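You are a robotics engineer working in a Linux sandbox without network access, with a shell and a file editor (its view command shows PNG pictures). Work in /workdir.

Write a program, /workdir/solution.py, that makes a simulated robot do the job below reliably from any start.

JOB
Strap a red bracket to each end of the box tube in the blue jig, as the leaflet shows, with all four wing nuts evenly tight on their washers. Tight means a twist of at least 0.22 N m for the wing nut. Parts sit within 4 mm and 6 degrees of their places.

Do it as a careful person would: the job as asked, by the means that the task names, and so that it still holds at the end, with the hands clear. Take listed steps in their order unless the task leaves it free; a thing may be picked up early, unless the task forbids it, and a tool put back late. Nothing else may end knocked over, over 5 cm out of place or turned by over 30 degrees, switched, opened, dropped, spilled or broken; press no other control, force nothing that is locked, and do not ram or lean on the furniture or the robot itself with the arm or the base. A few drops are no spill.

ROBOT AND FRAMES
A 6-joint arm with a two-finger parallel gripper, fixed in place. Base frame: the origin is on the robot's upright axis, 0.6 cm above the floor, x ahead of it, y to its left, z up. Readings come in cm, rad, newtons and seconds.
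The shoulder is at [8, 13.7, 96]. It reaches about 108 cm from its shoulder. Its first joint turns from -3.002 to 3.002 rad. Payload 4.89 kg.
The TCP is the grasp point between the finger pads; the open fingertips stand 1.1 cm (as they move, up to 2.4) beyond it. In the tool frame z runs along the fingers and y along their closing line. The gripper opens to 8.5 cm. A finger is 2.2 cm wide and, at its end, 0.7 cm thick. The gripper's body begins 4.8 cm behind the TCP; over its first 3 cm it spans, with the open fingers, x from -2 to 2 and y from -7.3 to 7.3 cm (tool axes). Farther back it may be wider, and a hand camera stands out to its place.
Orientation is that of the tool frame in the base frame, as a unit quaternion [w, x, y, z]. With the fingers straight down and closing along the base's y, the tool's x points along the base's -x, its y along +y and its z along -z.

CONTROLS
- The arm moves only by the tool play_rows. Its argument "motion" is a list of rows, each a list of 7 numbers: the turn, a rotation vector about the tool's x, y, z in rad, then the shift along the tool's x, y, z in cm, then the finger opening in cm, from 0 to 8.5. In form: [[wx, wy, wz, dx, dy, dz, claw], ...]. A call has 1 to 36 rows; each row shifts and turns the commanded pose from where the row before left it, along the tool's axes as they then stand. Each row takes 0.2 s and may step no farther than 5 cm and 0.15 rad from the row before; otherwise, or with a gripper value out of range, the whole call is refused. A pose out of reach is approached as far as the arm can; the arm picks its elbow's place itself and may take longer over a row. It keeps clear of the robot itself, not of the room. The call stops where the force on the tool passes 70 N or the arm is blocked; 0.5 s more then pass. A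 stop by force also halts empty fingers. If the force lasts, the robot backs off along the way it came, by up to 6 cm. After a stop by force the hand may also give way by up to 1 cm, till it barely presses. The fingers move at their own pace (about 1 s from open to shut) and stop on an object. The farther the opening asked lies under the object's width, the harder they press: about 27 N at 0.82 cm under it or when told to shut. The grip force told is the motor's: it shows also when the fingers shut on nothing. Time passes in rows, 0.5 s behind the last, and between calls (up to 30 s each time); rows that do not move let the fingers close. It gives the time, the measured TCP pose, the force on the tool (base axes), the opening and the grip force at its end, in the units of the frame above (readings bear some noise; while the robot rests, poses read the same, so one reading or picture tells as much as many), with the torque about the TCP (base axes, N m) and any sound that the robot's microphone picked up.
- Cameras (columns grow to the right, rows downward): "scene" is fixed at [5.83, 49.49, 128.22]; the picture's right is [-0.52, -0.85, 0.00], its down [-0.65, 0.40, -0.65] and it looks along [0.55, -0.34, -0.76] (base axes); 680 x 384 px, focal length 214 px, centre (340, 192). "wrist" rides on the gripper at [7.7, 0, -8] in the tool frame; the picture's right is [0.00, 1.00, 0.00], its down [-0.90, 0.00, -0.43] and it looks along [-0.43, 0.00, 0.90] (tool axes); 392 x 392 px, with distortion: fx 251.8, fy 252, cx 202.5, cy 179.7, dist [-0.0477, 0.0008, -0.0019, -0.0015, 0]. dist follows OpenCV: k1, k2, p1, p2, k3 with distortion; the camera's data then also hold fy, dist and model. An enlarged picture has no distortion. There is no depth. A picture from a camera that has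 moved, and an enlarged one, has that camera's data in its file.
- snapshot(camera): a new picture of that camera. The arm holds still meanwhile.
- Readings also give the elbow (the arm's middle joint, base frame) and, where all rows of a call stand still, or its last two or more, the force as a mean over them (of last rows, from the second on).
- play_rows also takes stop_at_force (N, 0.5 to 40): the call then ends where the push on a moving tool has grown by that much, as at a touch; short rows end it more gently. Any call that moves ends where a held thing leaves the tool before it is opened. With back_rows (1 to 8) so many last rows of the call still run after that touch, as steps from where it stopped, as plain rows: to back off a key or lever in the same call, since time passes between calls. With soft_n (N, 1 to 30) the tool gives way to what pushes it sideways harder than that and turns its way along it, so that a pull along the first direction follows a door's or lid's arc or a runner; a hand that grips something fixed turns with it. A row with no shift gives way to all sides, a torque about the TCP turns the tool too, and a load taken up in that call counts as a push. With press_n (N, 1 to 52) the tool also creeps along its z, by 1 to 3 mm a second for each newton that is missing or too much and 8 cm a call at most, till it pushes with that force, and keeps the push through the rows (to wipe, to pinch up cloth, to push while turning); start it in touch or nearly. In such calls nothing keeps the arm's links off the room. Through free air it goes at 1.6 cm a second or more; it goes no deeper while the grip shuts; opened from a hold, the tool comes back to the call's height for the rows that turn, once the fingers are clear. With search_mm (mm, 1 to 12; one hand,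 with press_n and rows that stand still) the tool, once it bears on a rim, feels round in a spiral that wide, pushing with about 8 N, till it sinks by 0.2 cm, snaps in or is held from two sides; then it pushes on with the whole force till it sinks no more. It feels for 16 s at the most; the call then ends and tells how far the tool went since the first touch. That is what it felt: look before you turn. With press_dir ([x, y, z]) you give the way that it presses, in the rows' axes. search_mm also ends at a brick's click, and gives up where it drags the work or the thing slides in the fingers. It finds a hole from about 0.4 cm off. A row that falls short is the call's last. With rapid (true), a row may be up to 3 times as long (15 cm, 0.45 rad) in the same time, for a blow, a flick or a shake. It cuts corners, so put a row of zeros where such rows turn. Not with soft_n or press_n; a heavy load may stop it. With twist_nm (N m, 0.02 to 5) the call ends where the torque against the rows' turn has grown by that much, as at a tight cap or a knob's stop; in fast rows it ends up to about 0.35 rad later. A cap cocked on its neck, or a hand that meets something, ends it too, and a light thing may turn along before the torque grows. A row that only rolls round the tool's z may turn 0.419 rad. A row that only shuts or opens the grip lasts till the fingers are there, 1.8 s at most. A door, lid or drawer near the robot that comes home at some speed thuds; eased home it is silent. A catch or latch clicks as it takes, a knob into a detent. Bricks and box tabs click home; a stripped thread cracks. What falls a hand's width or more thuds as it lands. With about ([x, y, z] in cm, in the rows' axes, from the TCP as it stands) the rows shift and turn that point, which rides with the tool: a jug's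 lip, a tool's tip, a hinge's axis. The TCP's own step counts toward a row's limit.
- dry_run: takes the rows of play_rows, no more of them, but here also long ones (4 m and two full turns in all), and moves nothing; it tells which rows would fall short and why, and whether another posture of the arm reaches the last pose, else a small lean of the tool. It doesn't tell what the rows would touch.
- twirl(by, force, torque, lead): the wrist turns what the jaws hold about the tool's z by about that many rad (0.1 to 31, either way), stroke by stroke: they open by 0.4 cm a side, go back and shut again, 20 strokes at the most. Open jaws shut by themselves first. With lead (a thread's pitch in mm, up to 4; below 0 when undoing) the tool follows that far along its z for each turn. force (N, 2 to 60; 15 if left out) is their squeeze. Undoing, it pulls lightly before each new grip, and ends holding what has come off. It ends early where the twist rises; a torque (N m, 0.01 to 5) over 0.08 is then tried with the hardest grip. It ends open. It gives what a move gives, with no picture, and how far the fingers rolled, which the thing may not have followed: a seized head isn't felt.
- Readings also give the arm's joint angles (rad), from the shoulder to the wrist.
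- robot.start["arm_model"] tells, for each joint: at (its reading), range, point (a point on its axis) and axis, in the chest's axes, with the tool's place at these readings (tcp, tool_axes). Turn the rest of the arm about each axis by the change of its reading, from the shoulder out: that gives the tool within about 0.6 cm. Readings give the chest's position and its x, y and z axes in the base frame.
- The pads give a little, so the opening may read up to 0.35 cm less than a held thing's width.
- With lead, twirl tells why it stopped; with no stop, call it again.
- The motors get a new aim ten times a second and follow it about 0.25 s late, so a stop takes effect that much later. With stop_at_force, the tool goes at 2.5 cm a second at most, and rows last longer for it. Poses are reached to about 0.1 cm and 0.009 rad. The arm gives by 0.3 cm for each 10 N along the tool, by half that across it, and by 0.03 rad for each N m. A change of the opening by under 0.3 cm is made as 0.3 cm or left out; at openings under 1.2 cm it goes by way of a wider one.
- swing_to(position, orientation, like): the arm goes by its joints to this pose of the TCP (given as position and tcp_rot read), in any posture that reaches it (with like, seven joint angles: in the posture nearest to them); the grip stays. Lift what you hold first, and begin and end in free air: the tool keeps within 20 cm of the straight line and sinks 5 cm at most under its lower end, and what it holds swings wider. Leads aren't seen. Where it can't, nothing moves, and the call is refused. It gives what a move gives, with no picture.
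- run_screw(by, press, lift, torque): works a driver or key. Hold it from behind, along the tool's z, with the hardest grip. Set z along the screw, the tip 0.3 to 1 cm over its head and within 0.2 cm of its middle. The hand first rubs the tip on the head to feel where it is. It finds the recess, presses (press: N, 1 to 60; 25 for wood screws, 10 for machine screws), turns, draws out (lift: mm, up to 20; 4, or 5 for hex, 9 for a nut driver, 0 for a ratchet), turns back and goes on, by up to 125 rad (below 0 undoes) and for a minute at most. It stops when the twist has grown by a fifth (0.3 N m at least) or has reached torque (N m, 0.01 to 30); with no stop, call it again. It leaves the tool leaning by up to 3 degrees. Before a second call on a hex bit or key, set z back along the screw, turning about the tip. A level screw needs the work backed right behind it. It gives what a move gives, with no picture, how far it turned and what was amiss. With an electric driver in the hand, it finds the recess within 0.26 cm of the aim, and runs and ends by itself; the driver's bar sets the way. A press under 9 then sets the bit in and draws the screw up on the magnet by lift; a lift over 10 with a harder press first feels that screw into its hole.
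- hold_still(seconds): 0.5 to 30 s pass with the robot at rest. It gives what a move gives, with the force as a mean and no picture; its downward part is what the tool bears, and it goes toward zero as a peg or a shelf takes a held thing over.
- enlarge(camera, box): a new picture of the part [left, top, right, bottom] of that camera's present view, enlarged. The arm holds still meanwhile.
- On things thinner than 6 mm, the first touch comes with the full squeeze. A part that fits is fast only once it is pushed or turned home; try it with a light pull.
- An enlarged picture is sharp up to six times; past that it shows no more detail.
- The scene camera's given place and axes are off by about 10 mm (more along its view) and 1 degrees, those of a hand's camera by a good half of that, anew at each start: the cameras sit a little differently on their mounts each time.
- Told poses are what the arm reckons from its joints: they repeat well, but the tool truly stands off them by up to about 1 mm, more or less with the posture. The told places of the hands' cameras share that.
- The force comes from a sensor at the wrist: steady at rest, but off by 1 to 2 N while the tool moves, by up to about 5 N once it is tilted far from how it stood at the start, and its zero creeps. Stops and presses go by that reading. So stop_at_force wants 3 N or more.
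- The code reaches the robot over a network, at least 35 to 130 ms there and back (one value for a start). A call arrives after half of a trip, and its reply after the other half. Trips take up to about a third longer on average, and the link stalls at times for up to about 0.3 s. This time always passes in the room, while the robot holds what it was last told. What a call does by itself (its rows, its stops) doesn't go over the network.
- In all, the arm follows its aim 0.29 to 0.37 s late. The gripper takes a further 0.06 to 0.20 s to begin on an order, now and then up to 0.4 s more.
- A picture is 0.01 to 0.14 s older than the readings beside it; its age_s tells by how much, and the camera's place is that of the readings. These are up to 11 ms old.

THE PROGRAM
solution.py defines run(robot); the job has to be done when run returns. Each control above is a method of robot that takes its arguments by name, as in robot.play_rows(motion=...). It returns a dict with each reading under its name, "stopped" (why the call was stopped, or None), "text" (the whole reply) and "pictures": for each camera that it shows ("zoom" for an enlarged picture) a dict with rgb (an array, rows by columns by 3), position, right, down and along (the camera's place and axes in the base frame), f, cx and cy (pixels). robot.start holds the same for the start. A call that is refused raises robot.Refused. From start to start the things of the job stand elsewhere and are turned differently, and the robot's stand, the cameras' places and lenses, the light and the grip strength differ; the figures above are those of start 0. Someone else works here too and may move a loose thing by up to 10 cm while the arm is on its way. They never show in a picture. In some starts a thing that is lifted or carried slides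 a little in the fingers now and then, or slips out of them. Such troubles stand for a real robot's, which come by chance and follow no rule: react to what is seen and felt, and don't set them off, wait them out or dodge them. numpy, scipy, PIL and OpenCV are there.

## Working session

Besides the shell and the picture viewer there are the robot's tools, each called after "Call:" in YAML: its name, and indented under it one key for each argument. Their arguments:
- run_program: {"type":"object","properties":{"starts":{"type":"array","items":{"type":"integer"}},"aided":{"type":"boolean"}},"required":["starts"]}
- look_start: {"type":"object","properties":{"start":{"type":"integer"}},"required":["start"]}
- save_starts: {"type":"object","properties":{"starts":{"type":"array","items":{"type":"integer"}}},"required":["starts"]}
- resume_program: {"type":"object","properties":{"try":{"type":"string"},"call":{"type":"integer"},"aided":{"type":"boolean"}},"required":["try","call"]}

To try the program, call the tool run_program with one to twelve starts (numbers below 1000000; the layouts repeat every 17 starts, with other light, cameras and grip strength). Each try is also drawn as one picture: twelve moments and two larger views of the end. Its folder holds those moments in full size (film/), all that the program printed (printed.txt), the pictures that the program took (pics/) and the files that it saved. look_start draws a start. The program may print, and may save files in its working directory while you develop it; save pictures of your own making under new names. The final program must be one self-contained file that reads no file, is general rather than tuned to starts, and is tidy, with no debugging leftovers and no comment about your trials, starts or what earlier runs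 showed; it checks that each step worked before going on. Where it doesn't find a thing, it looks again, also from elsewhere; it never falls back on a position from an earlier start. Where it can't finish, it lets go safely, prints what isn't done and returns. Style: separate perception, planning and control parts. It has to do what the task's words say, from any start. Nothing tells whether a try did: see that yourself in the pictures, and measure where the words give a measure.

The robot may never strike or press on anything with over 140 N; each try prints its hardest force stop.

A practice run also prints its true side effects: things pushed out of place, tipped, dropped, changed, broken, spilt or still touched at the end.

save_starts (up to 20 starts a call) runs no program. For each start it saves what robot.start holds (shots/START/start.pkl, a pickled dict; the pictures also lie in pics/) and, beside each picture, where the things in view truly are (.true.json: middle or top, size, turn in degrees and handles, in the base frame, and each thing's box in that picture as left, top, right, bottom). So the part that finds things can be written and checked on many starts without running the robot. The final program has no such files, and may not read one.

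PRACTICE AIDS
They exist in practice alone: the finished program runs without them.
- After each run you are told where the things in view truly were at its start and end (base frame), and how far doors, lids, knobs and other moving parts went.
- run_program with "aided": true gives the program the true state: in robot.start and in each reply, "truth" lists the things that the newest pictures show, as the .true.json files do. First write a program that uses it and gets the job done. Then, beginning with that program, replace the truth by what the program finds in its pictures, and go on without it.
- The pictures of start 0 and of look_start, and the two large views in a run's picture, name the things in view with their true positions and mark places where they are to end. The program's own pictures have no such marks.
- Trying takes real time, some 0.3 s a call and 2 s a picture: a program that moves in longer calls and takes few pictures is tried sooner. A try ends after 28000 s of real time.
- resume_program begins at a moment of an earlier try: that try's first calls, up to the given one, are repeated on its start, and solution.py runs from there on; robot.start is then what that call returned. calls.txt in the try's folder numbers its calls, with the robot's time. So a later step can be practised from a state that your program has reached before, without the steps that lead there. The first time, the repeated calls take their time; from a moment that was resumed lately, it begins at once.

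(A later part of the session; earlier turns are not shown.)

```bash
cd /workdir && ls && cat mk.sh final.sh && cat dev/full.py && wc -l src/*.py solution.py
```

```text
dev
final.sh
mk.sh
pics
runs
shots
solution.py
src
start0
v
cat /workdir/src/*.py /workdir/dev/devhooks.py /workdir/dev/truthw.py "$@" > /workdir/solution.py; python -c "import ast;ast.parse(open('/workdir/solution.py').read())"
cat /workdir/src/*.py | grep -v '# DEV$' > /workdir/solution.py; python -c "import ast;ast.parse(open('/workdir/solution.py').read())"; grep -c DEV /workdir/solution.py
DEV_plain=run
def run(robot): DEV_run(DEV_plain,robot)
    96 src/a_geom.py
   157 src/b_shape.py
   330 src/c_parts.py
   186 src/d_fit.py
    99 src/e1_detect.py
    61 src/e2_jig.py
   152 src/e3_search.py
   108 src/f_kin.py
    87 src/g1_route.py
   221 src/g2_grasp.py
    57 src/g3_seats.py
   128 src/h_arm.py
   188 src/i1_scout.py
   219 src/i2_handle.py
   134 src/i3_wrench.py
   202 src/j_job.py
  2490 solution.py
  4915 total
```

Call:
run_program:
  starts: [52,72,59,60]

```text
start 52: the program ran to its end; ended at 1683 s after 865 calls; force stops 0; side effects: none; picture: runs/038_start52/film.png
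truly, at the start (base frame, cm): box tube middle [-0.9, 70.6, 77.7], turned -116.0 degrees; black bolt strap middle [41.7, 69.9, 75.2], turned -26.0 degrees; red angle bracket middle [17.7, 74.7, 78.5], turned -150.0 degrees; black bolt strap middle [54.2, 62.2, 75.2], turned -20.0 degrees; red angle bracket middle [21.4, 68.2, 78.5], turned -150.0 degrees; wing nut middle [52.7, 56.6, 75.7], turned -12.0 degrees; wing nut middle [42.6, 36.2, 75.5], turned 1.0 degrees; wing nut middle [73.9, 49.7, 75.5], turned 54.0 degrees; wing nut middle [49.4, 40.5, 75.5], turned -145.0 degrees; batten board middle [19.3, 71.9, 77.4], turned -60.0 degrees
truly, at the end (base frame, cm): box tube middle [40.4, 53.9, 78.7], turned -30.0 degrees; black bolt strap middle [32.4, 58.5, 79.2], turned 59.0 degrees; red angle bracket middle [48.8, 49.0, 80.1], turned 60.0 degrees; large washer middle [34.5, 62.1, 82.1], turned -131.0 degrees; large washer middle [50.7, 52.6, 82.1], turned 45.0 degrees; black bolt strap middle [48.5, 49.1, 79.2], turned -121.0 degrees; red angle bracket middle [32.2, 58.6, 80.1], turned -121.0 degrees; large washer middle [30.3, 55.0, 82.1], turned -36.0 degrees; large washer middle [46.5, 45.6, 82.1], turned -12.0 degrees; wing nut middle [34.5, 62.0, 83.3], turned 172.0 degrees; wing nut middle [50.6, 52.7, 83.3], turned 162.0 degrees; wing nut middle [46.5, 45.6, 83.3], turned 157.0 degrees; wing nut middle [30.3, 55.0, 83.3], turned -1.0 degrees; leaflet middle [53.7, 77.4, 89.4], turned -30.0 degrees; batten board middle [19.3, 71.9, 77.4], turned -60.0 degrees; peg board middle [61.1, 40.1, 76.0], turned -36.0 degrees
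Both brackets are strapped on, and all four wing nuts are tight.

start 72: the program ran to its end; ended at 2480 s after 1171 calls; force stops 0; side effects: none; picture: runs/038_start72/film.png
truly, at the start (base frame, cm): box tube middle [30.5, 78.9, 77.6], turned -126.0 degrees; black bolt strap middle [67.4, 68.6, 75.2], turned -21.0 degrees; red angle bracket middle [45.0, 77.6, 78.4], turned -143.0 degrees; large washer middle [79.9, 45.9, 76.9], turned -124.0 degrees; large washer middle [84.9, 42.6, 76.9], turned -124.0 degrees; black bolt strap middle [76.6, 60.5, 75.2], turned -42.0 degrees; red angle bracket middle [49.5, 71.7, 78.4], turned -143.0 degrees; large washer middle [82.7, 50.1, 76.9], turned -124.0 degrees; large washer middle [87.7, 46.8, 76.9], turned -124.0 degrees; wing nut middle [60.0, 36.7, 75.5], turned 83.0 degrees; wing nut middle [76.0, 43.0, 76.7], turned -50.0 degrees; wing nut middle [92.7, 52.7, 75.5], turned 77.0 degrees
truly, at the end (base frame, cm): box tube middle [62.6, 55.7, 78.7], turned -41.0 degrees; black bolt strap middle [55.5, 61.9, 79.1], turned 48.0 degrees; red angle bracket middle [69.9, 49.4, 80.1], turned 49.0 degrees; large washer middle [52.8, 58.8, 82.1], turned -132.0 degrees; large washer middle [72.4, 52.6, 82.1], turned -50.0 degrees; black bolt strap middle [69.7, 49.5, 79.1], turned 49.0 degrees; red angle bracket middle [55.3, 62.0, 80.1], turned -131.0 degrees; large washer middle [58.3, 64.9, 82.1], turned -88.0 degrees; large washer middle [67.0, 46.4, 82.1], turned -116.0 degrees; wing nut middle [52.8, 58.8, 83.2], turned -103.0 degrees; wing nut middle [58.3, 64.9, 83.2], turned -103.0 degrees; wing nut middle [93.6, 44.3, 75.3], turned 97.0 degrees; wing nut middle [92.7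, 52.7, 75.5], turned 77.0 degrees; peg board middle [83.3, 41.5, 75.9], turned -31.0 degrees; square picket middle [85.1, 22.9, 85.3], turned -41.0 degrees; railing post middle [97.3, 37.0, 84.4], turned -41.0 degrees
Setback: the strap has been moved.
Setback: a move was cut short (stopped in row 5: the held thing left the tool; the commanded pose is now the measured one).
Setback: the fingers did not get the bracket.
Setback: the bracket has been moved.
Setback: the washer has been moved.
Setback: the washer has been moved.
Setback: the washer has been moved.
Setback: the washer has been moved.
Setback: the wing nut has been moved.
Setback: there is no way to get hold of the wing nut.
Setback: there is no way to get hold of the wing nut.
Setback: there is no way to get hold of the wing nut.
Setback: there is no way to get hold of the wing nut.
Setback: there is no way to get hold of the wing nut.
Setback: there is no way to get hold of the wing nut.
Setback: there is no way to get hold of the wing nut.
Setback: there is no way to get hold of the wing nut.
Setback: there is no way to get hold of the wing nut.
Setback: there is no way to get hold of the wing nut.
Setback: there is no way to get hold of the wing nut.
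Setback: there is no way to get hold of the wing nut.
Setback: there is no way to get hold of the wing nut.
Setback: there is no way to get hold of the wing nut.
Setback: there is no way to get hold of the wing nut.
Setback: there is no way to get hold of the wing nut.
Setback: there is no way to get hold of the wing nut.
Setback: there is no way to get hold of the wing nut.
Setback: there is no way to get hold of the wing nut.
Setback: there is no way to get hold of the wing nut.
Setback: there is no way to get hold of the wing nut.
Setback: there is no way to get hold of the wing nut.
Setback: there is no way to get hold of the wing nut.
Setback: there is no way to get hold of the wing nut.
Stopped: the right rear wing nut could not be put in place.
Not done: the right rear wing nut is not in its place; the right front wing nut is not in its place; the left rear wing nut is not tight; the left front wing nut is not tight.

start 59: the program ran to its end; ended at 1866 s after 890 calls; force stops 0; side effects: none; picture: runs/038_start59/film.png
truly, at the start (base frame, cm): box tube middle [30.5, 84.6, 76.1], turned 68.0 degrees; black bolt strap middle [65.2, 68.3, 73.6], turned -54.0 degrees; red angle bracket middle [49.0, 79.0, 76.9], turned -130.0 degrees; large washer middle [72.9, 36.1, 75.4], turned -142.0 degrees; large washer middle [76.6, 31.4, 75.4], turned -142.0 degrees; black bolt strap middle [74.4, 59.9, 73.6], turned -59.0 degrees; red angle bracket middle [54.8, 74.2, 76.9], turned -130.0 degrees; large washer middle [76.9, 39.2, 75.4], turned -142.0 degrees; large washer middle [80.6, 34.5, 75.4], turned -142.0 degrees; wing nut middle [58.5, 40.1, 74.0], turned -86.0 degrees; wing nut middle [81.2, 56.5, 74.1], turned -119.0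 degrees; wing nut middle [65.4, 42.4, 74.7], turned -75.0 degrees; wing nut middle [84.9, 46.8, 74.0], turned -83.0 degrees; batten board middle [51.4, 77.0, 75.8], turned -40.0 degrees
truly, at the end (base frame, cm): box tube middle [59.8, 54.0, 77.2], turned 129.0 degrees; black bolt strap middle [53.9, 61.4, 77.6], turned 39.0 degrees; red angle bracket middle [65.7, 46.6, 78.6], turned 39.0 degrees; large washer middle [50.7, 58.8, 80.5], turned -74.0 degrees; large washer middle [62.4, 44.3, 80.5], turned -36.0 degrees; black bolt strap middle [65.6, 46.8, 77.6], turned 38.0 degrees; red angle bracket middle [53.8, 61.6, 78.6], turned -142.0 degrees; large washer middle [57.1, 64.0, 80.5], turned -125.0 degrees; large washer middle [68.8, 49.3, 80.5], turned -53.0 degrees; wing nut middle [57.1, 63.9, 81.7], turned 168.0 degrees; wing nut middle [62.4, 44.3, 81.7], turned -33.0 degrees; wing nut middle [50.7, 58.8, 81.7], turned -12.0 degrees; wing nut middle [68.8, 49.4, 81.7], turned 155.0 degrees; peg board middle [72.8, 32.2, 74.4], turned -52.0 degrees; batten board middle [51.4, 77.0, 75.8], turned -40.0 degrees; square picket middle [76.3, 17.8, 83.8], turned -51.0 degrees
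Setback: the strap has been moved.
Both brackets are strapped on, and all four wing nuts are tight.

start 60: the program ran to its end; ended at 1767 s after 926 calls; force stops 0; side effects: none; picture: runs/038_start60/film.png
truly, at the start (base frame, cm): box tube middle [10.1, 84.8, 76.2], turned -140.0 degrees; black bolt strap middle [45.7, 80.9, 73.7], turned -33.0 degrees; red angle bracket middle [23.3, 83.3, 77.0], turned -128.0 degrees; black bolt strap middle [59.0, 73.9, 73.7], turned -29.0 degrees; red angle bracket middle [29.2, 78.7, 77.0], turned -128.0 degrees; wing nut middle [52.1, 68.3, 74.9], turned 117.0 degrees; wing nut middle [62.7, 52.5, 75.2], turned 124.0 degrees; wing nut middle [45.5, 49.5, 74.0], turned 168.0 degrees; wing nut middle [67.2, 46.0, 74.0], turned -120.0 degrees; square picket middle [70.1, 36.8, 83.9], turned -35.0 degrees; square picket middle [72.6, 40.5, 83.9], turned -35.0 degrees; square picket middle [75.2, 44.2, 83.9], turned -35.0 degrees; square picket middle [77.8, 47.8, 83.9], turned -35.0 degrees; bar stand middle [77.4, 47.2, 75.4], turned -35.0 degrees
truly, at the end (base frame, cm): box tube middle [44.2, 67.0, 77.2], turned 145.0 degrees; black bolt strap middle [36.6, 72.4, 77.7], turned 54.0 degrees; red angle bracket middle [52.2, 61.5, 78.6], turned 53.0 degrees; large washer middle [39.1, 75.7, 80.6], turned -58.0 degrees; large washer middle [54.3, 65.0, 80.6], turned -65.0 degrees; black bolt strap middle [51.9, 61.6, 77.7], turned 54.0 degrees; red angle bracket middle [36.4, 72.5, 78.6], turned -126.0 degrees; large washer middle [34.3, 69.1, 80.6], turned -16.0 degrees; large washer middle [49.5, 58.3, 80.6], turned -134.0 degrees; wing nut middle [39.0, 75.7, 81.7], turned -2.0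 degrees; wing nut middle [54.3, 65.0, 81.7], turned 163.0 degrees; wing nut middle [34.2, 69.1, 81.8], turned -177.0 degrees; wing nut middle [49.5, 58.3, 81.7], turned 163.0 degrees; batten board middle [25.8, 81.4, 75.9], turned -38.0 degrees; leaflet middle [54.6, 91.3, 87.9], turned -35.0 degrees; peg board middle [63.3, 54.8, 74.5], turned -35.0 degrees
Setback: the strap has been moved.
Setback: a move was cut short (stopped in row 12: the held thing left the tool; the commanded pose is now the measured one).
Setback: the fingers did not get the wing nut.
Setback: the wing nut has been moved.
Both brackets are strapped on, and all four wing nuts are tight.
```

```bash
cd /workdir && python dev/brief.py 038_start72 | tail -150
```

```text
0@-1 0s: bracket.74 bracket.75 tube.86 peg board.81 batten board.81 strap.50/92 strap.50/92 washer.84 washer.83 washer.82 washer.81 nut.65/123 nut.00/0 nut.62/90 nut.63/90 nut.00/0 nut.28/83 nut.27/68 nut.36/68 nut.21/180 nut.26/95 nut.00/0 nut.26/174 nut.22/174 nut.27/87 nut.26/114 nut.00/0 nut.29/97 nut.29/116 nut.24/64 nut.22/78
1@117 627s: [(40,36,3.8,1.4)] l.73 stopped in row 2: the held thing left the tool; the commanded pose is now the g0.33 nut.61/0 nut.61/0
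2@124 704s:
3@124 704s: Lstrap [(2,2,0.25,0.3),(42,50,0.78,1.8)] l.43 g0.25
4@125 747s: Lstrap strap.46/92 [(42,50,0.78,1.8)] l.50 g0.75 h.59 h.65 H-0.05 strap.63/0
5@134 806s: Rstrap rough hop strap 1.333 [ 0.  0. -1.] l.24 SETBACK the strap has been moved
6@135 811s: Rstrap strap.50/91 rough hop strap 1.333 [ 0.  0. -1.] g0.28
7@137 852s: Rstrap strap.53/92 strap.53/92 [(2,2,0.25,0.3),(42,50,0.78,1.8)] l.51 g0.25
8@144 907s: Rstrap strap.47/92 [(42,50,0.78,1.8)] l.41 g0.75 h.47 h.51 H0.08 strap.68/0
9@153 969s: tube [(0,0,4.0,0.2)] l.78 g4.00 h.87 h.72 H-0.01 tube.72
10@159 1015s: Lbracket strap.61/0 [(0,0,3.8,0.6)] l.91 g3.80 h.86 h.85 H-0.01 h.84 bracket.78
11@169 1067s: Rbracket strap.63/0 [(0,0,3.8,0.8)] l.91 g3.80 h.83 stopped in row 5: the held thing left the tool; the commanded pose is now the SETBACK a move was cut short (stopped in row 5: the held thing left th
12@174 1095s: Rbracket bracket.76 bracket.70 batten board.58 rough hop bracket 2.530 [ 0.  0. -1.] l.60 g0.00 SETBACK the fingers did not get the bracket
13@184 1143s: Rbracket bracket.71 bracket.69 batten board.50 [(0,0,0.3,3.1),(40,50,0.3,1.8),(20,70,3.8,2.5)] l.80 g0.28
14@194 1209s: Rbracket bracket.73 [(40,50,0.3,1.8),(20,70,3.8,2.5)] l.91 g0.28
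15@198 1249s: Rbracket bracket.67 [(20,70,3.8,2.5)] l.26 SETBACK the bracket has been moved
16@202 1268s: Rbracket bracket.72 [(20,70,3.8,3.4)] g3.80 h.73 h.81 H0.09 h.86 bracket.84
17@211 1325s: LRwasher strap.62/0 [(10,10,2.4,0.9)] l.10 SETBACK the washer has been moved
18@215 1342s: LRwasher washer.24 washer.83 peg board.90 peg board.90 [(20,20,2.4,1.1)] l.82 g2.35 h.70 h.81 H0.01 h.87 washer.83
19@236 1427s: LFwasher strap.60/0 [(0,0,2.4,0.7)] l.09 SETBACK the washer has been moved
20@240 1444s: LFwasher washer.21 washer.83 peg board.87 [(0,0,2.4,0.6)] l.87 g2.40 h.79 h.88 h.87 H0.01 h.90 washer.86
21@260 1529s: RRwasher strap.59/0 [(0,0,2.4,0.6)] l.10 SETBACK the washer has been moved
22@264 1545s: RRwasher washer.19 washer.85 peg board.88 [(10,10,2.4,1.0)] l.86 g2.35 h.89 h.83 H0.02 h.89 washer.86
23@282 1618s: RFwasher strap.57/0 [(20,20,2.4,1.0)] l.11 SETBACK the washer has been moved
24@286 1635s: RFwasher washer.24 washer.82 peg board.83 [(30,30,2.4,1.4)] l.81 g2.35 h.81 h.84 H0.08 h.88 washer.85
25@302 1704s: LRnut strap.60/0 [(0,0,1.69,0.6)] l.65 g1.68 h.74 h.78 H-0.02 sunk0.110
26@308 1809s: LFnut [(10,66,3.8,1.9)] l.06 SETBACK the wing nut has been moved
27@309 1819s: LFnut nut.08/138 nut.61/90 [(6,65,3.76,3.3)] l.61 g2.55
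28@319 1923s: LFnut nut.60/0 [(0,0,1.69,0.6)] l.64 g1.68 h.74 h.77 H0.02 sunk0.120
29@325 2036s: RRnut strap.62/0 SETBACK there is no way to get hold of the wing nut
30@328 2050s: RRnut nut.62/123 peg board.78 SETBACK there is no way to get hold of the wing nut
31@332 2064s: RRnut nut.60/123 peg board.83 SETBACK there is no way to get hold of the wing nut
32@336 2082s: RRnut nut.61/123 peg board.83 SETBACK there is no way to get hold of the wing nut
33@340 2100s: RRnut nut.60/123 peg board.84 SETBACK there is no way to get hold of the wing nut
34@344 2119s: RRnut nut.59/123 peg board.83 SETBACK there is no way to get hold of the wing nut
35@348 2138s: RRnut nut.61/123 peg board.84 SETBACK there is no way to get hold of the wing nut
36@352 2157s: RRnut nut.61/123 peg board.83 SETBACK there is no way to get hold of the wing nut
37@356 2175s: RRnut nut.60/123 peg board.83 SETBACK there is no way to get hold of the wing nut
38@360 2194s: RRnut nut.59/123 peg board.84 SETBACK there is no way to get hold of the wing nut
39@364 2213s: RRnut nut.61/123 peg board.83 SETBACK there is no way to get hold of the wing nut
40@368 2232s: RRnut nut.59/123 peg board.84 SETBACK there is no way to get hold of the wing nut
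41@372 2250s: RRnut nut.61/123 peg board.84 SETBACK there is no way to get hold of the wing nut
42@376 2269s: RRnut nut.62/123 peg board.84 SETBACK there is no way to get hold of the wing nut
43@380 2288s: RRnut nut.59/123 peg board.82 SETBACK there is no way to get hold of the wing nut
44@384 2307s: RRnut nut.61/123 peg board.83 SETBACK there is no way to get hold of the wing nut
45@388 2325s: RRnut nut.61/123 peg board.85 SETBACK there is no way to get hold of the wing nut
46@392 2344s: RRnut nut.60/123 peg board.83 SETBACK there is no way to get hold of the wing nut
47@396 2363s: RRnut nut.60/123 peg board.83 SETBACK there is no way to get hold of the wing nut
48@400 2382s: RRnut nut.61/123 peg board.84 SETBACK there is no way to get hold of the wing nut
49@404 2401s: RRnut nut.61/123 peg board.84 SETBACK there is no way to get hold of the wing nut
50@408 2419s: RRnut nut.61/123 peg board.85 SETBACK there is no way to get hold of the wing nut
51@412 2438s: RRnut nut.61/123 peg board.84 SETBACK there is no way to get hold of the wing nut
52@416 2457s: RRnut nut.61/123 peg board.84 SETBACK there is no way to get hold of the wing nut
53@420 2476s: RRnut
54@420 2476s: real 2316.651 cpu 780.284
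```

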